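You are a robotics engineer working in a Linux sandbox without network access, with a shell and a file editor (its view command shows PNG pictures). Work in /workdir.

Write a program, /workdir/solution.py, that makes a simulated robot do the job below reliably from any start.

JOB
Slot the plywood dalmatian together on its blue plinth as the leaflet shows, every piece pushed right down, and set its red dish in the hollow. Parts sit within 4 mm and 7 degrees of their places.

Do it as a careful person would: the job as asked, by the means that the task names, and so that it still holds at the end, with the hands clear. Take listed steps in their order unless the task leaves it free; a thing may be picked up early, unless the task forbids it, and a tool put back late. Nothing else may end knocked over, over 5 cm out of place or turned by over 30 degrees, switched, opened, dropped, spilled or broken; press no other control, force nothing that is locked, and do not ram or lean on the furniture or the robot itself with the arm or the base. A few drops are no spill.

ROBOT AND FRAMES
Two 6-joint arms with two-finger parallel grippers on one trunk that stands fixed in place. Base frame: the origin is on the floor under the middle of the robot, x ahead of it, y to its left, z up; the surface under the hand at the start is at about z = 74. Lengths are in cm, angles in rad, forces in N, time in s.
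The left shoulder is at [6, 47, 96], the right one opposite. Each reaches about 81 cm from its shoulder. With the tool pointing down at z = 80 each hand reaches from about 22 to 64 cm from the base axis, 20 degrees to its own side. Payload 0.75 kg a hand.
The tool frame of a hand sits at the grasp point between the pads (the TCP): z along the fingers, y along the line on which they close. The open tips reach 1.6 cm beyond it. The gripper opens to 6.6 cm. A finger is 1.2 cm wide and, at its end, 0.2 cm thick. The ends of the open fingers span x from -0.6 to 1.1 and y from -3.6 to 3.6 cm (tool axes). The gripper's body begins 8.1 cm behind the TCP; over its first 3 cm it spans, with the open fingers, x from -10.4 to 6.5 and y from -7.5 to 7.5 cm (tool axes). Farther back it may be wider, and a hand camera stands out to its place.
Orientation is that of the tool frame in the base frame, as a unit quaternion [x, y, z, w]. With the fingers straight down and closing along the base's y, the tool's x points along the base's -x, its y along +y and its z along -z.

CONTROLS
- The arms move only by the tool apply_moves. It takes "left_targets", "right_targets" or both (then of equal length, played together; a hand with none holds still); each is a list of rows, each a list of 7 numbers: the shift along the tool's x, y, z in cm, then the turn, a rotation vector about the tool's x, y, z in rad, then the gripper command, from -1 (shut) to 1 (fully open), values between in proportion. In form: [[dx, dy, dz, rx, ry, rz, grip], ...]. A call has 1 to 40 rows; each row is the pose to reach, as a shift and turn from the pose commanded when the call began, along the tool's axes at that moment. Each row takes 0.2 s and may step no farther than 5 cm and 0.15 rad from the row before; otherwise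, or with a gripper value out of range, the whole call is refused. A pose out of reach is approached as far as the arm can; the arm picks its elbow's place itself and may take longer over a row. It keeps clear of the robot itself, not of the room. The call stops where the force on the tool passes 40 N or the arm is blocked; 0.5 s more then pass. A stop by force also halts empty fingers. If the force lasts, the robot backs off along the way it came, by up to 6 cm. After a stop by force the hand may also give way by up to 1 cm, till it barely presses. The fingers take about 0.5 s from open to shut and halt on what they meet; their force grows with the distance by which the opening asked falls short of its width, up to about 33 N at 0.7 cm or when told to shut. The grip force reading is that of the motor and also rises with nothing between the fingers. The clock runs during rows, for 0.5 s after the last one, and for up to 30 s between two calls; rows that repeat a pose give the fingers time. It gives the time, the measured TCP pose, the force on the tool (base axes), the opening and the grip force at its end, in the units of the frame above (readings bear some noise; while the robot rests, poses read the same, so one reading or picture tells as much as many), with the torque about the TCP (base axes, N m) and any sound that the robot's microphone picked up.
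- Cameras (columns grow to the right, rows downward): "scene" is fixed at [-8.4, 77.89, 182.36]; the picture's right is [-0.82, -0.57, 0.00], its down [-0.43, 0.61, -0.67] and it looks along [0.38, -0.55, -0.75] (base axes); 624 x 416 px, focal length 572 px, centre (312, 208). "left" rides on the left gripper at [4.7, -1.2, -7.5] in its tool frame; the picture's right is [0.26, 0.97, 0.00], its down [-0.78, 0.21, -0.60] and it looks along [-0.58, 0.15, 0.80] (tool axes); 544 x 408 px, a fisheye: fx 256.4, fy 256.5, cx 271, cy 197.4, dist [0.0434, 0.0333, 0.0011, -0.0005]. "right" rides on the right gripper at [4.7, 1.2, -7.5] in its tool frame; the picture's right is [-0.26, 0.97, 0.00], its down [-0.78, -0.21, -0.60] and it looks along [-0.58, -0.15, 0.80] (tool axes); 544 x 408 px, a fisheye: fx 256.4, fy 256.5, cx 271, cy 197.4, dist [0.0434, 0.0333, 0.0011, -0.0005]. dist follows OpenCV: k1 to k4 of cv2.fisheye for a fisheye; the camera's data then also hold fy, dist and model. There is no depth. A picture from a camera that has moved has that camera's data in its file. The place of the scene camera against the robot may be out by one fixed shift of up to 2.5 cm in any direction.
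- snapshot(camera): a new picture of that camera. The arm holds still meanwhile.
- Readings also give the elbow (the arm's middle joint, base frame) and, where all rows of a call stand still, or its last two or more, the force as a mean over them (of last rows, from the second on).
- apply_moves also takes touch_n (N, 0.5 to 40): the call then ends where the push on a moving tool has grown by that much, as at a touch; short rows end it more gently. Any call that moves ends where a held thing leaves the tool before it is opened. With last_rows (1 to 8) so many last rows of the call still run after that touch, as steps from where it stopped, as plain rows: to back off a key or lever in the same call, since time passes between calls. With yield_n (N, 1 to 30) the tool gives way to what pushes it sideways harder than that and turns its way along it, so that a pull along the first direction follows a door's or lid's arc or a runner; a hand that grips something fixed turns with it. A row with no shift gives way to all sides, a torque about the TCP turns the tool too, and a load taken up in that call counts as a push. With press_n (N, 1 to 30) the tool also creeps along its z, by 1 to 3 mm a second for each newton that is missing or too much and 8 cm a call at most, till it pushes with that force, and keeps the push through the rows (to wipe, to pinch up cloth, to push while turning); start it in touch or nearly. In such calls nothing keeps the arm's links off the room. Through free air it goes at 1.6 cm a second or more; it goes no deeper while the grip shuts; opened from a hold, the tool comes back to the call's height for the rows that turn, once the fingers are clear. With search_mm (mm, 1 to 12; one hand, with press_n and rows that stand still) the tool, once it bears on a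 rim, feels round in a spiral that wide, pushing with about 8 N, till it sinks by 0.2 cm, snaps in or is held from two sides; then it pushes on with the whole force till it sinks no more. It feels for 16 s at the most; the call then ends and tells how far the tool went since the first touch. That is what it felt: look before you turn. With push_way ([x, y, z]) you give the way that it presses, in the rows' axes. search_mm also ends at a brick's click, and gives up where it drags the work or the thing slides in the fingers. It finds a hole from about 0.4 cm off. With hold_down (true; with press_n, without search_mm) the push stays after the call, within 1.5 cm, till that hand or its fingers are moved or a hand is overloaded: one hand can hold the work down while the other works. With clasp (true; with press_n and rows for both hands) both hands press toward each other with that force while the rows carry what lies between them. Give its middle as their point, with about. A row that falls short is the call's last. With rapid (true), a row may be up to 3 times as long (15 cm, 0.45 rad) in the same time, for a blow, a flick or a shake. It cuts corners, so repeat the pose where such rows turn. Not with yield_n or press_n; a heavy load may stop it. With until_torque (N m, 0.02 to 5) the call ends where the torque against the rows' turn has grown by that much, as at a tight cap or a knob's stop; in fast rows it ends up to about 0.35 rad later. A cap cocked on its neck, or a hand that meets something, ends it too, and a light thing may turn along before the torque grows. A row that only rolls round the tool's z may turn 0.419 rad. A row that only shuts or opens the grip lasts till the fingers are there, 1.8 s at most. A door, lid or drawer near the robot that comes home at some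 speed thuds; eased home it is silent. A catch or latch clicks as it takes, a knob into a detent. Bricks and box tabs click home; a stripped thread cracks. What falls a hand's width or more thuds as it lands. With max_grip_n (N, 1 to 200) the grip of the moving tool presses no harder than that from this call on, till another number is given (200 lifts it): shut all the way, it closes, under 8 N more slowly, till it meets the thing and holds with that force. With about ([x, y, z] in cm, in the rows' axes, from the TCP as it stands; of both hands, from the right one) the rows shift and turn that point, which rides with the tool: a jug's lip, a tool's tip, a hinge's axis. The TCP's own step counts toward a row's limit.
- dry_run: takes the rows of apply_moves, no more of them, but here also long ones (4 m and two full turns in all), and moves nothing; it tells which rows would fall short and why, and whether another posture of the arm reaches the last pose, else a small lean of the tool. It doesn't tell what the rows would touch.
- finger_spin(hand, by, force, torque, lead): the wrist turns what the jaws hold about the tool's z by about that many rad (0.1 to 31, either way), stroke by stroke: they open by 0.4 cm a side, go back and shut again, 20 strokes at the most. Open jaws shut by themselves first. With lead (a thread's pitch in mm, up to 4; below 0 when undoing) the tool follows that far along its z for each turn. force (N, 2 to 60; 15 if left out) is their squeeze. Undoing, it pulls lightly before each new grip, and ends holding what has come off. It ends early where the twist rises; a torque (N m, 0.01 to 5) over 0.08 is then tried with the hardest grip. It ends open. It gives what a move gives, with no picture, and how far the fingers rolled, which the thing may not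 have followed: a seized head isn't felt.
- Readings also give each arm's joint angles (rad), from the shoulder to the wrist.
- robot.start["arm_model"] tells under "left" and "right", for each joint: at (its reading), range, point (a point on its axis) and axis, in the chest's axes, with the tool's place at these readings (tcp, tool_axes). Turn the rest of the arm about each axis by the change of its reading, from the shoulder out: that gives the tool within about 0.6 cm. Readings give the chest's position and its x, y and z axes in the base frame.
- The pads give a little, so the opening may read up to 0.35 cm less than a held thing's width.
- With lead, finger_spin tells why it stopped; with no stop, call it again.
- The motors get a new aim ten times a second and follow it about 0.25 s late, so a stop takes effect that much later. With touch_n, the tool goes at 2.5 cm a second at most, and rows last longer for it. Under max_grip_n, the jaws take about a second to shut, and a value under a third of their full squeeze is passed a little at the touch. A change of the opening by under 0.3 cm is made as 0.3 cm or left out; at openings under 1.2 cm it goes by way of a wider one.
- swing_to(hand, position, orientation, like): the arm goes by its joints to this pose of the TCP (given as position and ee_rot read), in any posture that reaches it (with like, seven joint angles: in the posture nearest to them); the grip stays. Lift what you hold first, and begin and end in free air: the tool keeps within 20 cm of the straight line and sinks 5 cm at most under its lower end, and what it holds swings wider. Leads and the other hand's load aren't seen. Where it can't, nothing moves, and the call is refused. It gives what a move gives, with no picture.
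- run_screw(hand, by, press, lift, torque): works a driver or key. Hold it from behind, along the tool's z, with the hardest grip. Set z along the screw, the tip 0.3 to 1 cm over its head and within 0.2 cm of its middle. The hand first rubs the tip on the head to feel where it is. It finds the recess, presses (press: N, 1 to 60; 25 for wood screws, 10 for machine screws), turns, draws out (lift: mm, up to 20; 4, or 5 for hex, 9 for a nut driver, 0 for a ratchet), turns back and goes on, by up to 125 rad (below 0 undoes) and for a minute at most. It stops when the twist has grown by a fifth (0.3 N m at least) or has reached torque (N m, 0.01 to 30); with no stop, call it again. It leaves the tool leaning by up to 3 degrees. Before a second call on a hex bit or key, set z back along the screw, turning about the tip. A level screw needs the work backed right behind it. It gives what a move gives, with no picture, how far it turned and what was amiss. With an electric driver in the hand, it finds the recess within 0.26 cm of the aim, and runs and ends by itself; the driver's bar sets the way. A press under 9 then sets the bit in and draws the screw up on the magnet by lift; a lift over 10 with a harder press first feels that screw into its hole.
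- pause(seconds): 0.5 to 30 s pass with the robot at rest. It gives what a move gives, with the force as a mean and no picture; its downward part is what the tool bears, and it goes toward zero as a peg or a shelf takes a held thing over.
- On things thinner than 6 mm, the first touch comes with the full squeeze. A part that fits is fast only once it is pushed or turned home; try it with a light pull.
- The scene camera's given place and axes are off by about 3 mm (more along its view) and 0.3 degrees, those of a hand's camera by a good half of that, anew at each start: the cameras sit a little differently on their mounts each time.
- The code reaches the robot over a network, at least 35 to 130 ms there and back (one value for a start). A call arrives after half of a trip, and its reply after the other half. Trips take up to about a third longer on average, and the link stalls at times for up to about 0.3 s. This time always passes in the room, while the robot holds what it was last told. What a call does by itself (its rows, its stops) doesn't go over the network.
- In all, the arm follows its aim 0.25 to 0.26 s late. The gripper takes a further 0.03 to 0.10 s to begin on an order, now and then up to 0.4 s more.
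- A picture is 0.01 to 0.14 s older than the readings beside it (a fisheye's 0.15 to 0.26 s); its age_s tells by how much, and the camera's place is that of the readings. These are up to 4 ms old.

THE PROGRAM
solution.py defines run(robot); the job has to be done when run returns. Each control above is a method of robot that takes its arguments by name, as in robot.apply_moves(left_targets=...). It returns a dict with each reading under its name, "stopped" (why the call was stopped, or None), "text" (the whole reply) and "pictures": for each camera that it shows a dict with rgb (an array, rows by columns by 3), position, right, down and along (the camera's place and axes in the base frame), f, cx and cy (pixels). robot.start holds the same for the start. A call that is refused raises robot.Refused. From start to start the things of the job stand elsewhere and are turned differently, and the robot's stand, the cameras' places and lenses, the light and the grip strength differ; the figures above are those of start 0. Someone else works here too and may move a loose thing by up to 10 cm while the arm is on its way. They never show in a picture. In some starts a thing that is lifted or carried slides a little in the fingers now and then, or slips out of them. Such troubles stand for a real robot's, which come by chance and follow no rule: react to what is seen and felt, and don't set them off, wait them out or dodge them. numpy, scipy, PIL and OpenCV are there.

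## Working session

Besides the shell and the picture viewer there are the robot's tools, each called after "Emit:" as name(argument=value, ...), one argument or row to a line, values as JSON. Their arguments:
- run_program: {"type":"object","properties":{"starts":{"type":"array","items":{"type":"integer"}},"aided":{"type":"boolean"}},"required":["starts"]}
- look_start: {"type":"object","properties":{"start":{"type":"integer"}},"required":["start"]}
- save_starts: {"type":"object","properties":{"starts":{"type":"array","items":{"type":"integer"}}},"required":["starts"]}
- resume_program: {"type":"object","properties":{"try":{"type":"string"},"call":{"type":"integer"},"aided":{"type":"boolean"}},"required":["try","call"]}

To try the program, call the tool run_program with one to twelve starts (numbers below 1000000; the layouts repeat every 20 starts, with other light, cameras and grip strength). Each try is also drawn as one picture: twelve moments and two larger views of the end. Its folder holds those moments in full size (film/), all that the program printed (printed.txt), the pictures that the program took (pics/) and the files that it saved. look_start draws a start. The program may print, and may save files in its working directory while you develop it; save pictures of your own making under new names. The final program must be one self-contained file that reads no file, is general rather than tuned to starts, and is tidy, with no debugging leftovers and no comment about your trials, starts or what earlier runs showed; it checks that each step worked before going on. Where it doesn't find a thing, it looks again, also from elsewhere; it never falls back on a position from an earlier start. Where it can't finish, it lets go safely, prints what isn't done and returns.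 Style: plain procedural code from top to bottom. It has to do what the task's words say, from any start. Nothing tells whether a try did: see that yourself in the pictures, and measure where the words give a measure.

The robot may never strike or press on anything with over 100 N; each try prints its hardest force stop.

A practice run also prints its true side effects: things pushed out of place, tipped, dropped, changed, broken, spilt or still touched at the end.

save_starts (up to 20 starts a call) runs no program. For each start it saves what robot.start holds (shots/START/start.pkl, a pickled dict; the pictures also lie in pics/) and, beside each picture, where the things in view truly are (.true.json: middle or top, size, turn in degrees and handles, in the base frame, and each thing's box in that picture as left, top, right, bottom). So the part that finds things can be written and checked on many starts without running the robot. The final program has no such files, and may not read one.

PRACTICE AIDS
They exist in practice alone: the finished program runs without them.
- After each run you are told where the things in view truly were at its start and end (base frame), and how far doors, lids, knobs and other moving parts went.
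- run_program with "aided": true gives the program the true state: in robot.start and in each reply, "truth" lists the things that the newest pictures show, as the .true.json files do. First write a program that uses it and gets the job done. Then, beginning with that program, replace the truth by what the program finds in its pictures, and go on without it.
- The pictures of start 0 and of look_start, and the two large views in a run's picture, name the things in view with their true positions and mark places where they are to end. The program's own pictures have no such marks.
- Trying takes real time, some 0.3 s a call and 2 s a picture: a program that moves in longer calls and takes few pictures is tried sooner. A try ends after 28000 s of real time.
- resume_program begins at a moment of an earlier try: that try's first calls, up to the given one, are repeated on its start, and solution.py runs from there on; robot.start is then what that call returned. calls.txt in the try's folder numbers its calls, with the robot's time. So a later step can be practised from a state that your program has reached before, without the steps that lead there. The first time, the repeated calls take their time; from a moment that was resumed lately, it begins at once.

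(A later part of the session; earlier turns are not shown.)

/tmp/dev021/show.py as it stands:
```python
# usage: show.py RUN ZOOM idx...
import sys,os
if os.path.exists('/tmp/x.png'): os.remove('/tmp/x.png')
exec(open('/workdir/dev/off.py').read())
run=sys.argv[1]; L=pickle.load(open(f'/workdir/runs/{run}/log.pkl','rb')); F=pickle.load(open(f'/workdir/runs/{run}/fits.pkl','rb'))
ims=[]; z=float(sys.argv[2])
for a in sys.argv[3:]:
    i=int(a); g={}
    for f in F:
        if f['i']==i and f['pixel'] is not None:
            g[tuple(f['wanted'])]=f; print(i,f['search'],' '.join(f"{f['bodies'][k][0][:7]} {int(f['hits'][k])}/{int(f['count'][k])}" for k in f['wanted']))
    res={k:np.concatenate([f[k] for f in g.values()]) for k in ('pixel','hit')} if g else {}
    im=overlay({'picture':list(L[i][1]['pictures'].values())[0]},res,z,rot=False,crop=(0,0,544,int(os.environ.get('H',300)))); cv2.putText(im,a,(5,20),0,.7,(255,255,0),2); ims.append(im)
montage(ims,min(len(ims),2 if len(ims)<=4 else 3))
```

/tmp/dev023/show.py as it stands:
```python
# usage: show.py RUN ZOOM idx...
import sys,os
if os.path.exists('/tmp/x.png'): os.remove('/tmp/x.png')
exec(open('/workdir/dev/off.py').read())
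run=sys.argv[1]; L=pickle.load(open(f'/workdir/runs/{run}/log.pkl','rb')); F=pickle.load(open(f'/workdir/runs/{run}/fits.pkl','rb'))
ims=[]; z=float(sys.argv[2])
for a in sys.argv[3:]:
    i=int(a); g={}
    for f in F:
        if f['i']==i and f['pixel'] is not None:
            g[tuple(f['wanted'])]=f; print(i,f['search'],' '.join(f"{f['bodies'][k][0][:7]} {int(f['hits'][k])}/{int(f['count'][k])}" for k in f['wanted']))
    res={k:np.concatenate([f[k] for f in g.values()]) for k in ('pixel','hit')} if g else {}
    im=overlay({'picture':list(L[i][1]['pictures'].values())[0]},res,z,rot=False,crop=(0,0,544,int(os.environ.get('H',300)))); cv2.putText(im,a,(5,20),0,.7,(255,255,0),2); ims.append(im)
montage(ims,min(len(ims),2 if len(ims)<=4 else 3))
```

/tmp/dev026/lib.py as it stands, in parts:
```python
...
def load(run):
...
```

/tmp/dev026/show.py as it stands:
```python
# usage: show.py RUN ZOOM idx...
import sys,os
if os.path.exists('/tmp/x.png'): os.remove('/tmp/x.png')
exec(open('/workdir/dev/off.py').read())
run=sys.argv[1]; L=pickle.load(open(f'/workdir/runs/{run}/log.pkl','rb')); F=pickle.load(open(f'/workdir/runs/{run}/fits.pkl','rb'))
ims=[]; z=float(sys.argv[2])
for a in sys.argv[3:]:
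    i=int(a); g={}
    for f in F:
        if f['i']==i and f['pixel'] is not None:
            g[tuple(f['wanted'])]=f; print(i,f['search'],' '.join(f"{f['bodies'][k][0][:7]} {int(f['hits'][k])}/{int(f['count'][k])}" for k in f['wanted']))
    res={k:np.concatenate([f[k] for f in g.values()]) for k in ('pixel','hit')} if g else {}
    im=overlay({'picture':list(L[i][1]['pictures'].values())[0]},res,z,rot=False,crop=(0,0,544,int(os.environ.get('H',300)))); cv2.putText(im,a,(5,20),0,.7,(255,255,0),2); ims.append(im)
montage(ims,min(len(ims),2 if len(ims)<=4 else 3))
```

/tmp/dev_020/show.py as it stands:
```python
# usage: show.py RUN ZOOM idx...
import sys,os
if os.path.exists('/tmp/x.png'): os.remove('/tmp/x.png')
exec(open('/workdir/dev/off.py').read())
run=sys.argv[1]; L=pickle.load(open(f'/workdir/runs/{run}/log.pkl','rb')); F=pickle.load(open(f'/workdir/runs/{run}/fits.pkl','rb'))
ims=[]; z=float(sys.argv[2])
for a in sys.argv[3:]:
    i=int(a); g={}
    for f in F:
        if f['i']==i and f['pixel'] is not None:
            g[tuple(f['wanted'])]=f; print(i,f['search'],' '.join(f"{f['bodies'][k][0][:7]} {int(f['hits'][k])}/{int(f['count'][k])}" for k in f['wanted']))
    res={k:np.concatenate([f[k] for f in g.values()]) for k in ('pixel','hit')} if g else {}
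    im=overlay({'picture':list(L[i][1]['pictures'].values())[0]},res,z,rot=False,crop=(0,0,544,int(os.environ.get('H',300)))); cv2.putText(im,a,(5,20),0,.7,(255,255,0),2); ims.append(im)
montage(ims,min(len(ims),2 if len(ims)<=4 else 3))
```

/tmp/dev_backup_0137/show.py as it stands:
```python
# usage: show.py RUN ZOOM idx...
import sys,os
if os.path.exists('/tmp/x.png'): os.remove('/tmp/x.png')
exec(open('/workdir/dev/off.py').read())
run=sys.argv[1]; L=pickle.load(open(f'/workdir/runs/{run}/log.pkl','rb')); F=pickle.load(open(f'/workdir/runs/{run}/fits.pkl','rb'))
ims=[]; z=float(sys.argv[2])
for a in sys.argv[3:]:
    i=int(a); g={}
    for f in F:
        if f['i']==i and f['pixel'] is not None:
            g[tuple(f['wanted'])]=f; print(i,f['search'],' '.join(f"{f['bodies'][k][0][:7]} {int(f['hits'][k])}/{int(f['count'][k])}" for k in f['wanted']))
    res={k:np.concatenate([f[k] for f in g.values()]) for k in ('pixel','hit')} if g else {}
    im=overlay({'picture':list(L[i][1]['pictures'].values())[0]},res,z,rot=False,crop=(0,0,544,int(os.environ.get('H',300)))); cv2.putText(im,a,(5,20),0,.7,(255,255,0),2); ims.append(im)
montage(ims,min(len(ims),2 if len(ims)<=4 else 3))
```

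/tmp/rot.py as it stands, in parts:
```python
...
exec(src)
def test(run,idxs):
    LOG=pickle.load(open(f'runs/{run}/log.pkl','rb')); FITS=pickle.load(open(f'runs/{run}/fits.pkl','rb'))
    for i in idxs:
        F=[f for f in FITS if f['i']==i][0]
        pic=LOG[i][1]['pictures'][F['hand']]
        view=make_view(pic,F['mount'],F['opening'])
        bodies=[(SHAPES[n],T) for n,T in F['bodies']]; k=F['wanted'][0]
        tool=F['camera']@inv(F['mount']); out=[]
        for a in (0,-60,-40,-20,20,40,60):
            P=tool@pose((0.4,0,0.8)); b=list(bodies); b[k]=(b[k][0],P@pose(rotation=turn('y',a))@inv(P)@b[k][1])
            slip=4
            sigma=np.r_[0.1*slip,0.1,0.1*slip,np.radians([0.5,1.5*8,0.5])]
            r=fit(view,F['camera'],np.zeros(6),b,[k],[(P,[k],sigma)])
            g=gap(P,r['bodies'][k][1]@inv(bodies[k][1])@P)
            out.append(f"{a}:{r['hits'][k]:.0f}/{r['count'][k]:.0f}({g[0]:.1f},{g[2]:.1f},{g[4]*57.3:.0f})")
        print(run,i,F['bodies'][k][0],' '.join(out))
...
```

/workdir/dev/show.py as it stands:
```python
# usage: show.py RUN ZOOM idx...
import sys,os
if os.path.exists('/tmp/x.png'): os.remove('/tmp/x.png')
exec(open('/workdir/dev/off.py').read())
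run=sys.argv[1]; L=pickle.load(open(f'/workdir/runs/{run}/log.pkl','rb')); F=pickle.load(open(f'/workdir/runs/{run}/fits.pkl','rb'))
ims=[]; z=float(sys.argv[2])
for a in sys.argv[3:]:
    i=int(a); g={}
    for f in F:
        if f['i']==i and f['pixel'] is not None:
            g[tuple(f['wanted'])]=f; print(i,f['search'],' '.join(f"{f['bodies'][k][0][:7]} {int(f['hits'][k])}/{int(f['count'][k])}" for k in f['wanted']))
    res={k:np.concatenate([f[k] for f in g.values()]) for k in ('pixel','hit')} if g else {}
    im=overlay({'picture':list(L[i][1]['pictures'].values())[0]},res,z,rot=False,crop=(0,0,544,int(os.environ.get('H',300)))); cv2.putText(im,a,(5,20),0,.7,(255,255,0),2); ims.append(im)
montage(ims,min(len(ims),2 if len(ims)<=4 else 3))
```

```bash
cd /workdir; cat dev/p0_head.py; sed -n 1,149p dev/p1_vision.py; sed -i 's/^def test(run,idxs):/WORLD.update(front=0.0,back=np.inf)\ndef test(run,idxs):/' /tmp/rot.py; python3 /tmp/rot.py
```

```text
import cv2
import numpy as np
from scipy import ndimage, sparse
from scipy.spatial.transform import Rotation as Rot

TABLE_Z = 74.0
EDGE_NOISE = 1.2
BLOOM = 0.45
HANDS = ('left', 'right')
ARMS, WORLD, PIECES, PLAN = {}, {}, {}, {}

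# ---------------------------------------------------------------- geometry

def turn(axis, degrees):
    return Rot.from_euler(axis, degrees, degrees=True).as_matrix()


def pose(position=(0, 0, 0), rotation=np.eye(3)):
    T = np.eye(4)
    T[:3, :3], T[:3, 3] = rotation, position
    return T


def inv(T):
    return pose(-T[:3, :3].T @ T[:3, 3], T[:3, :3].T)


def apply(T, points):
    return np.asarray(points, float) @ T[:3, :3].T + T[:3, 3]


def nudge(d):
    """The pose of a shift d[:3] and a rotation vector d[3:]."""
    return pose(d[:3], Rot.from_rotvec(d[3:]).as_matrix())


def gap(A, B):
    """Shift and rotation vector from pose A to pose B, in A's axes."""
    D = inv(A) @ B
    return np.r_[D[:3, 3], Rot.from_matrix(D[:3, :3]).as_rotvec()]


def unit(v):
    return v / np.maximum(np.linalg.norm(v, axis=-1, keepdims=True), 1e-9)


def spread(cm, degrees):
    return np.r_[np.ones(3) * cm, np.radians(np.ones(3) * degrees)]


# ---------------------------------------------------------------- shapes

COLOURS = {
    'unknown': (90, 90, 90), 'mat': (68, 112, 95), 'blue': (90, 145, 215), 'blue side': (42, 85, 135),
    'blue slot': (30, 50, 85), 'hollow': (70, 115, 175), 'wood': (190, 145, 92), 'wood side': (125, 85, 45),
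    'wood slot': (60, 42, 28), 'white': (145, 141, 134), 'cut': (88, 65, 50), 'spot': (38, 36, 36),
    'red': (130, 34, 30), 'stud': (150, 105, 35), 'black': (38, 34, 34), 'tan': (120, 92, 50),
    'dish rim': (175, 52, 48), 'dish': (110, 18, 16)}
LABEL = {name: k for k, name in enumerate(COLOURS)}
TONE_AXES = np.array([(1, 1, 1), (1, 0, -1), (1, -2, 1)]).T / np.sqrt([3, 2, 6]) * (0.75, 1.5, 1.5)
SHARPNESS = (0.75, 0.45, 0.45)


def tone(rgb):
    """Brightness and two hues on a log scale. Brightness, which shadows change, counts less."""
    return (np.log(rgb + 25.0) @ TONE_AXES).astype(np.float32)


LOG_COLOURS = tone(np.array(list(COLOURS.values())))


def circle(u, v, radius, n=20):
    a = np.arange(n) * 2 * np.pi / n
    return np.c_[u + radius * np.cos(a), v + radius * np.sin(a)]


def rectangle(u, v, width, height):
    return np.array([(-1, -1), (1, -1), (1, 1), (-1, 1)]) * (width / 2, height / 2) + (u, v)


def along_outline(outline, step):
    """Points spaced along a closed outline, with its direction at each."""
    points, ways = [], []
    for a, b in zip(outline, np.roll(outline, -1, 0)):
        n = max(1, round(np.linalg.norm(b - a) / step))
        points += [a + (b - a) * (k + 0.5) / n for k in range(n)]
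        ways += [unit(b - a)] * n
    return np.array(points), np.array(ways)


def make_shape(outline, thick, face, side, marks=(), step=0.15, faces=2):
    """A slab: an outline in (u, v), thick along w, with coloured marks. A symmetric one looks alike from behind."""
    outline = np.array(outline, float)
    low, high = outline.min(0), outline.max(0)
    flip = -1 if np.allclose(np.sort(outline[:, 0]), np.sort(-outline[:, 0])) else 1
    cell = 0.02
    chart = np.zeros(np.ceil((high - low)[::-1] / cell).astype(int) + 2, np.uint8)
    points, ways = [], []
    for line, label, pitch in [(outline, face, step)] + [(m, name, min(step, 0.2)) for m, name in marks]:
        inside = chart > 0
        cv2.fillPoly(chart, [np.round((line - low) / cell * 8).astype(np.int32)], LABEL[label], shift=3)
        if line is not outline:
            chart[~inside] = 0
        p, t = along_outline(line, pitch)
        for w, sense in [(thick / 2, 1), (-thick / 2, flip)][:faces]:
            points.append(np.c_[p * (sense, 1), np.full(len(p), w)])
            ways.append(np.c_[t * (sense, 1), np.zeros(len(p))])
    return {'outline': outline, 'low': np.r_[low, -thick / 2], 'high': np.r_[high, thick / 2], 'cell': cell,
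            'chart': chart, 'flip': flip, 'side': LABEL[side], 'points': np.concatenate(points),
            'ways': np.concatenate(ways)}


def cast(origin, rays, bodies):
    """Distance, colour label and body number of what each ray meets first."""
    far = np.minimum((TABLE_Z - origin[2]) / np.minimum(rays[:, 2], -1e-6), 500)
    x = origin[0] + far * rays[:, 0]
    label = LABEL['mat'] * ((far < 500) & (x > WORLD['front'] + 0.7) & (x < WORLD['back']))
    owner = np.full(len(rays), -1)
    slabs = [(number, slab, T @ pose((0, 0, w))) for number, (shape, T) in enumerate(bodies)
             for slab, w in [(shape, 0)] + shape.get('feet', [])]
    for number, shape, T in slabs:
        o, d = apply(inv(T), origin), rays @ T[:3, :3]
        d = np.where(np.abs(d) < 1e-9, 1e-9, d)
        a, b = (shape['low'] - o) / d, (shape['high'] - o) / d
        first, last = np.minimum(a, b), np.maximum(a, b)
        k = np.nonzero((first.max(1) < last.min(1)) & (last.min(1) > 0) & (first.max(1) < far))[0]
        if not len(k):
            continue
        d, t0, t1 = d[k], first[k, 2], last[k, 2]
        on_face = (o[:2] + t0[:, None] * d[:, :2]) * (shape['flip'] if o[2] < 0 else 1, 1)
        cell = np.round((on_face - shape['low'][:2]) / shape['cell'])
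        within = (cell >= 0).all(1) & (cell < shape['chart'].shape[::-1]).all(1) & (t0 > 0)
        cell = np.where(within[:, None], cell, 0).astype(int)
        met = np.where(within, shape['chart'][cell[:, 1], cell[:, 0]], 0)
        t = np.where(met > 0, t0, np.inf)
        m = np.nonzero(met == 0)[0]
        if len(m):
            start = shape['outline'] - o[:2]
            edge = np.roll(start, -1, 0) - start
            cross = d[m, :1] * edge[:, 1] - d[m, 1:2] * edge[:, 0] + 1e-12
            s = (start[:, 0] * edge[:, 1] - start[:, 1] * edge[:, 0]) / cross
            f = (start[:, 0] * d[m, 1:2] - start[:, 1] * d[m, :1]) / cross
            good = (f >= 0) & (f <= 1) & (s > np.maximum(t0[m, None], 0)) & (s < t1[m, None])
            t[m], met[m] = np.where(good, s, np.inf).min(1), shape['side']
        nearer = t < far[k]
        k = k[nearer]
        far[k], label[k], owner[k] = t[nearer], met[nearer], number
    return far, label, owner


# ---------------------------------------------------------------- cameras

def fisheye(lens, angle):
    """How far from the picture's centre, in focal lengths, a ray at this angle lands."""
    return angle * np.polyval(np.r_[lens['dist'][::-1], 1], np.minimum(angle * angle, 2.5))


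def to_pixels(lens, X):
    """Pixels of points given in the camera's axes."""
    r = np.maximum(np.hypot(X[..., 0], X[..., 1]), 1e-9)
026_start18 543 ears 0:8/25(-0.1,0.1,-1) -60:14/20(0.1,0.1,-56) -40:12/17(-0.0,-0.0,-41) -20:12/20(-0.2,-0.0,-25) 20:5/32(-0.0,0.0,19) 40:2/48(0.0,-0.0,42) 60:5/50(0.0,0.0,59)
026_start18 547 ears 0:0/24(-0.0,0.0,-1) -60:18/24(0.1,0.1,-55) -40:16/23(-0.1,-0.0,-40) -20:17/26(-0.3,-0.1,-30) 20:10/55(-0.1,-0.1,29) 40:9/54(-0.0,-0.1,29) 60:7/64(0.0,0.0,59)
026_start18 549 ears 0:5/42(-0.0,0.0,-0) -60:19/22(0.1,0.1,-51) -40:17/21(-0.1,-0.0,-44) -20:17/20(-0.3,-0.1,-33) 20:8/43(-0.1,0.0,17) 40:2/50(0.0,0.0,39) 60:7/61(0.0,-0.1,65)
026_start18 552 ears 0:12/43(0.0,0.1,2) -60:20/22(0.1,0.2,-58) -40:20/22(-0.1,-0.0,-43) -20:8/34(-0.1,0.0,-20) 20:4/62(0.2,0.0,27) 40:9/57(0.6,0.0,43) 60:11/67(0.7,0.1,61)
026_start18 558 ears 0:13/47(0.2,0.1,6) -60:0/0(0.0,-0.0,-60) -40:14/14(-0.1,-0.1,-43) -20:8/14(-0.2,-0.0,-24) 20:7/46(0.0,-0.0,20) 40:1/58(0.2,0.1,49) 60:6/51(-0.1,-0.0,65)
026_start14 283 large rib 0:31/61(0.1,0.0,-1) -60:0/0(0.0,-0.0,-60) -40:32/62(0.4,0.3,-10) -20:30/62(0.3,0.1,-5) 20:29/58(-0.1,0.0,5) 40:16/53(-0.5,0.2,17) 60:8/78(0.0,0.0,62)
026_start14 321 small rib 0:13/30(0.0,-0.0,-1) -60:0/0(0.0,-0.0,-60) -40:0/0(0.0,-0.0,-40) -20:17/31(0.3,0.1,-9) 20:11/26(-0.2,0.0,11) 40:7/46(-0.2,0.0,34) 60:3/43(-0.4,0.2,48)
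026_start14 347 small rib 0:12/30(0.1,-0.0,0) -60:0/0(0.0,-0.0,-60) -40:0/0(0.0,-0.0,-40) -20:12/28(0.2,0.1,-10) 20:8/40(-0.0,0.0,19) 40:5/46(-0.1,0.1,35) 60:3/41(-0.4,0.0,55)
026_start11 390 collar 0:15/50(0.0,0.0,-2) -60:0/0(-0.0,-0.0,-60) -40:16/60(0.4,0.3,-26) -20:20/54(0.3,0.1,-11) 20:17/46(-0.3,0.0,11) 40:15/66(0.2,0.1,50) 60:22/79(-0.1,-0.0,59)
026_start11 507 bone 0:5/25(-0.0,-0.0,-0) -60:0/0(-0.0,-0.0,-60) -40:8/24(0.6,0.2,-36) -20:4/20(0.1,0.0,-17) 20:1/29(0.0,0.1,21) 40:3/34(0.1,0.0,41) 60:4/34(-0.1,0.1,55)
026_start12 535 tail 0:27/54(-0.0,-0.0,-0) -60:0/0(-0.0,-0.0,-60) -40:0/0(-0.0,-0.0,-40) -20:24/54(0.0,0.0,-6) 20:28/51(-0.2,0.0,3) 40:18/52(-0.4,0.1,25) 60:5/56(-0.0,0.1,56)
026_start12 612 bone 0:5/21(-0.1,-0.1,-1) -60:0/0(-0.0,-0.0,-60) -40:2/21(0.1,0.0,-37) -20:7/26(0.4,0.2,-12) 20:8/36(0.1,0.0,18) 40:2/30(0.0,0.0,40) 60:3/36(-0.1,0.1,54)
```

```bash
cd /workdir; cat > /tmp/am.py <<'EOF'
import glob,re,sys,collections
for run in sys.argv[1:]:
  for f in sorted(glob.glob(f'runs/{run}_start*/debug.txt')):
    name=None; pend=[]
    for l in open(f):
        if l.startswith('====='):
            name=re.match(r'===== ([a-z ]+?)( [abc])? (\(|None)',l).group(1)
        if l.startswith('  AMISS'): pend.append(re.sub(r' +',' ',l.strip()))
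        elif l.startswith(('  dog','placed','rack','PUSH','review','  RECEIVER')):
            if pend and l.startswith(('  dog','  RECEIVER')): print(f.split('/')[1],name,l.split()[0],pend)
            pend=[]
EOF
python3 /tmp/am.py 026 023 | cut -c1-220 | head -70
```

```text
026_start14 collar dog ['AMISS dish #400 1.00 [-0.29 0.07 0. -0.94 -3.62 -0.01]']
026_start14 head dog ['AMISS collar #501 0.93 [-0.06 0. -0.34 0.5 -1.7 0.73]']
026_start18 ears dog ['AMISS head #534 0.94 [0.17 0. 0.12 7.9 0.24 0.13]', 'AMISS tail #534 0.83 [ 0.14 0.28 0.08 1.04 -1.93 0.87]']
026_start18 ears RECEIVER ['AMISS head #543 0.79 [ 0.03 0. 0.33 10.1 8.24 -0.36]']
026_start29 bone RECEIVER ['AMISS head #456 0.90 [ 0.15 0.41 0.17 2.3 2.79 12.82]']
026_start29 bone dog ['AMISS head #460 0.96 [0.16 0.18 0.19 3.27 1.06 0.49]']
026_start5 head dog ['AMISS collar #419 0.90 [-0.04 0. -0.3 1.6 -0.82 -0.34]']
023_start5 head dog ['AMISS collar #650 0.84 [-0.06 0. -0.34 2.43 -0.68 -0.44]']
```

```bash
cd /workdir; sed -n '/===== dish/,/##### front/p' runs/026_start11/debug.txt | grep -v "refit\|shove" | cut -c1-200 | head -70; grep -h NOTE runs/026_start*/debug.txt | cut -c1-250
```

```text
===== dish (30, 8.7, array([-0.08,  0.43,  2.  ])) 220.90 101
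NOTE 102 None ['right hand out of reach, approached as far as the arm can: row 35 (row 35: joint 5 at its end (1 is at the shoulder); short by 0.4 cm and 0.07 rad)']
rack #103 [443/578] 0.25 False
NOTE 104 None ['right hand out of reach, approached as far as the arm can: row 3 (row 3: joint 5 at its end (1 is at the shoulder); short by 0.5 cm and 0.052 rad)']
rack #105 [398/520] 0.33 False
NOTE 106 None ['right hand out of reach, approached as far as the arm can: row 3 (row 3: joint 5 at its end (1 is at the shoulder); short by 0.5 cm and 0.052 rad)']
rack #107 [358/458] 0.32 False
NOTE 108 None ['right hand out of reach, approached as far as the arm can: row 3 (row 3: joint 5 at its end (1 is at the shoulder); short by 0.4 cm and 0.052 rad)']
rack #109 [348/449] 0.33 False
  AMISS dish #112 0.02 160.00
placed #112 [83/253] 0.02 [-0.01 -0.02  0.08  0.18  0.17 -0.  ]
  AMISS dish #114 0.02 160.00
placed #114 [84/277] 0.02 [ 0.02 -0.   -0.    0.13  0.31 -0.  ]
  AMISS dish #116 0.03 152.00
placed #116 [71/240] 0.03 [-0.03 -0.01 -0.01  0.16 -0.73  0.  ]
  AMISS dish #118 0.02 159.00
placed #118 [71/242] 0.02 [-0.03 -0.01  0.    0.21 -0.62 -0.  ]
   dish? #120 3.80 0 0 0.65 [44/68] [ 37.81 -21.54  77.64] [-0.01 -0.01]
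   dish? #120 2.20 0 25 0.41 [16/40] [ 37.39 -21.03  76.15] [ 0.32 -0.13]
   dish? #120 2.20 60 25 0.59 [23/40] [ 37.69 -21.57  76.13] [0.12 0.18]
   dish? #120 2.20 120 25 0.50 [20/40] [ 38.25 -21.5   76.14] [-0.22  0.15]
   dish? #120 4.50 60 25 0.40 [27/69] [ 37.51 -22.25  78.24] [0.17 0.27]
===== dish (30, 21.3, array([ 0.08, -0.43,  2.  ])) 269.00 121
   dish? #122 1.20 0 0 0.43 [67/154] [ 38.09 -19.72  75.33] [ 0.03 -0.01]
   dish? #122 3.80 0 0 0.92 [147/160] [ 37.88 -20.93  76.25] [-0.    0.02]
at grip [-0.17 -0.05 -0.14  0.09 -0.34 -0.14]
opening 4.22
  held #127 [129/149] 0.08 0.78 [-0.03  0.13  0.08  0.79  0.2   0.03]
  held #129 [134/150] 0 0.90 [-0.06  0.15  0.06  0.92  0.58  0.22]
  dog #129 [64/67] [] [[ 0.16 -0.2   2.42  0.18 -0.21  2.43  0.19 -0.18  2.42  0.17 -0.18  2.41]] []
  held #131 [133/149] 0 0.89 [-0.05  0.1   0.08  0.56  0.43  0.17]
  dog #131 [69/92] [] [[0.05 0.17 0.8  0.06 0.17 0.77 0.06 0.17 0.78 0.05 0.18 0.81]] []
settled 0.95 [[0.07 0.03 0.81 0.06 0.03 0.82 0.05 0.02 0.83 0.06 0.02 0.83]] 136
down 0.47 [[-0.22 -0.28  1.   -0.22 -0.28  1.03 -0.23 -0.29  1.03 -0.22 -0.29  0.99]] [-6.0, -8.5, 1.0]
  held #138 [98/108] 0.08 0.83 [-0.04  0.01  0.09  6.15  1.73  0.35]
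down 0.13 [[ 0.04 -0.03  0.21  0.07 -0.02  0.47  0.06 -0.02  0.32  0.04 -0.02  0.06]] [-3.6, -6.5, 0.2]
down 0.00 [[-0.1  -0.19  0.46 -0.11 -0.19  0.48 -0.11 -0.2   0.46 -0.1  -0.2   0.44]] [-8.6, -11.0, 1.8]
  held #141 [99/108] 0 0.92 [-0.05 -0.    0.1   6.45  1.73  0.34]
down -0.42 [[-0.19 -0.28  0.46 -0.19 -0.28  0.5  -0.19 -0.28  0.49 -0.19 -0.28  0.44]] [-0.1, 1.9, 8.3]
NOTE 142 stopped in row 2 (right hand): it sank and bears again, or is held from two sides; the commanded pose is now the measured one ['stopped in row 2 (right hand): it sank and bears again, or is h
FELT 0.50 [-0.1  -0.23 -0.25]
press [[-0.09 -0.1  -0.21 -0.09 -0.1  -0.18 -0.09 -0.1  -0.18 -0.09 -0.1  -0.21]] [-4.9, -8.2, 1.4]
  held #144 [95/105] 0.08 0.82 [-0.03 -0.04  0.31  4.51  0.84  0.07]
  dog #144 [61/73] [] [[-0.1  -0.08 -0.01 -0.11 -0.08 -0.08 -0.11 -0.09 -0.05 -0.1  -0.09  0.02]] []
relaxed [[-0.03 -0.09 -0.03 -0.03 -0.09 -0.05 -0.03 -0.08 -0.05 -0.03 -0.08 -0.04]] [10.1, 13.1, -3.4]
placed #149 [229/247] 0.93 [-0.02  0.   -0.05 -0.95 -0.77  0.  ]
##### front legs 149
NOTE 102 None ['right hand out of reach, approached as far as the arm can: row 35 (row 35: joint 5 at its end (1 is at the shoulder); short by 0.4 cm and 0.07 rad)']
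NOTE 104 None ['right hand out of reach, approached as far as the arm can: row 3 (row 3: joint 5 at its end (1 is at the shoulder); short by 0.5 cm and 0.052 rad)']
NOTE 106 None ['right hand out of reach, approached as far as the arm can: row 3 (row 3: joint 5 at its end (1 is at the shoulder); short by 0.5 cm and 0.052 rad)']
NOTE 108 None ['right hand out of reach, approached as far as the arm can: row 3 (row 3: joint 5 at its end (1 is at the shoulder); short by 0.4 cm and 0.052 rad)']
NOTE 142 stopped in row 2 (right hand): it sank and bears again, or is held from two sides; the commanded pose is now the measured one ['stopped in row 2 (right hand): it sank and bears again, or is held from two sides; the commanded pose is now the 
NOTE 97 None ["right hand out of reach, approached as far as the arm can: row 1 (row 1: the arm can't take that pose from this posture; short by 0.0 cm and 0.052 rad)"]
NOTE 143 stopped in row 2 (right hand): it sank and bears again, or is held from two sides; the commanded pose is now the measured one ['stopped in row 2 (right hand): it sank and bears again, or is held from two sides; the commanded pose is now the 
NOTE 138 stopped in row 4 (left hand): the force on the tool passed its limit at 40 N (the readings are from after the stop); the commanded pose is now the measured one ['stopped in row 4 (left hand): the force on the tool passed its limit at 40 N (t
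NOTE 189 stopped in row 2 (right hand): it sank and bears again, or is held from two sides; the commanded pose is now the measured one ['stopped in row 2 (right hand): it sank and bears again, or is held from two sides; the commanded pose is now the 
NOTE 20 None ['left hand out of reach, approached as far as the arm can: row 31 (row 31: joint 5 at its end (1 is at the shoulder); short by 0.5 cm and 0.052 rad)']
NOTE 561 None ['heard: thud']
NOTE 225 stopped in row 2 (right hand): it sank and bears again, or is held from two sides; the commanded pose is now the measured one ['stopped in row 2 (right hand): it sank and bears again, or is held from two sides; the commanded pose is now the 
```

```bash
cd /workdir; python3 - <<'EOF'
import pickle,numpy as np
np.set_printoptions(precision=2,suppress=True,linewidth=200)
for run,ii,h in (('026_start11',[102,104,106],'right'),('026_start18',[20],'left'),('026_start12',[97],'right'),('026_start13',[97],'right')):
    L=pickle.load(open(f'runs/{run}/log.pkl','rb'))
    for i in ii: print(run,i,L[i][1].get(h+'_joint angles'),L[i][2][h],L[i][1].get(h+'_position'))
m=L[0][1]['arm_model']
for h in m: print(h,[j['range'] for j in m[h]['joints']] if 'joints' in m[h] else m[h].keys())
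EOF
grep -l "NOTE 97" runs/026_*/debug.txt; H=408 python3 dev/show.py 026_start11 1.3 103 105 122 127
```

```text
026_start11 102 [0.517, 0.166, 0.0, 1.084, 0.293, 2.192, -1.627] [ 0.45 -0.55  2.16  0.07  1.49  0.45] [32.5, -26.51, 115.69]
026_start11 104 [0.518, 0.175, 0.0, 1.082, 0.295, 2.192, -1.688] [ 0.52  0.17  1.08  0.29  2.19 -1.63] [32.64, -26.39, 115.46]
026_start11 106 [0.524, 0.185, 0.0, 1.068, 0.304, 2.19, -1.735] [ 0.52  0.18  1.08  0.3   2.19 -1.69] [32.79, -25.95, 115.39]
026_start18 20 [0.48, 0.742, 0.0, 0.557, 0.23, 2.145, -2.485] [ 0.47 -0.55  2.13  0.    1.51  0.5 ] [46.37, 21.6, 103.48]
026_start12 97 None [ 0.44 -0.54  2.14  0.02  1.56  0.49] None
026_start13 97 [0.431, -0.532, 0.0, 2.14, 0.04, 1.515, 0.428] [ 0.44 -0.53  2.14  0.02  1.52  0.44] [24.11, -37.81, 103.84]
left dict_keys(['at', 'range', 'point', 'axis', 'slides', 'tcp', 'tool_axes'])
right dict_keys(['at', 'range', 'point', 'axis', 'slides', 'tcp', 'tool_axes'])
runs/026_start14/debug.txt
103 True rack 210/276 backbon 122/128 head 38/52 tail 19/25 collar 29/43 bone 13/17 dish 8/35
103 True dish 12/33
103 True dish 15/36
105 False rack 174/222 backbon 106/114 head 38/51 tail 19/26 collar 33/52 bone 15/20 dish 10/32
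105 True dish 11/33
105 True dish 11/31
122 True dish 21/97
122 True dish 67/154
122 True dish 9/138
122 True dish 9/142
122 True dish 134/159
122 True dish 147/160
127 False dish 70/153
127 False dish 70/153
127 True dish 129/149
```

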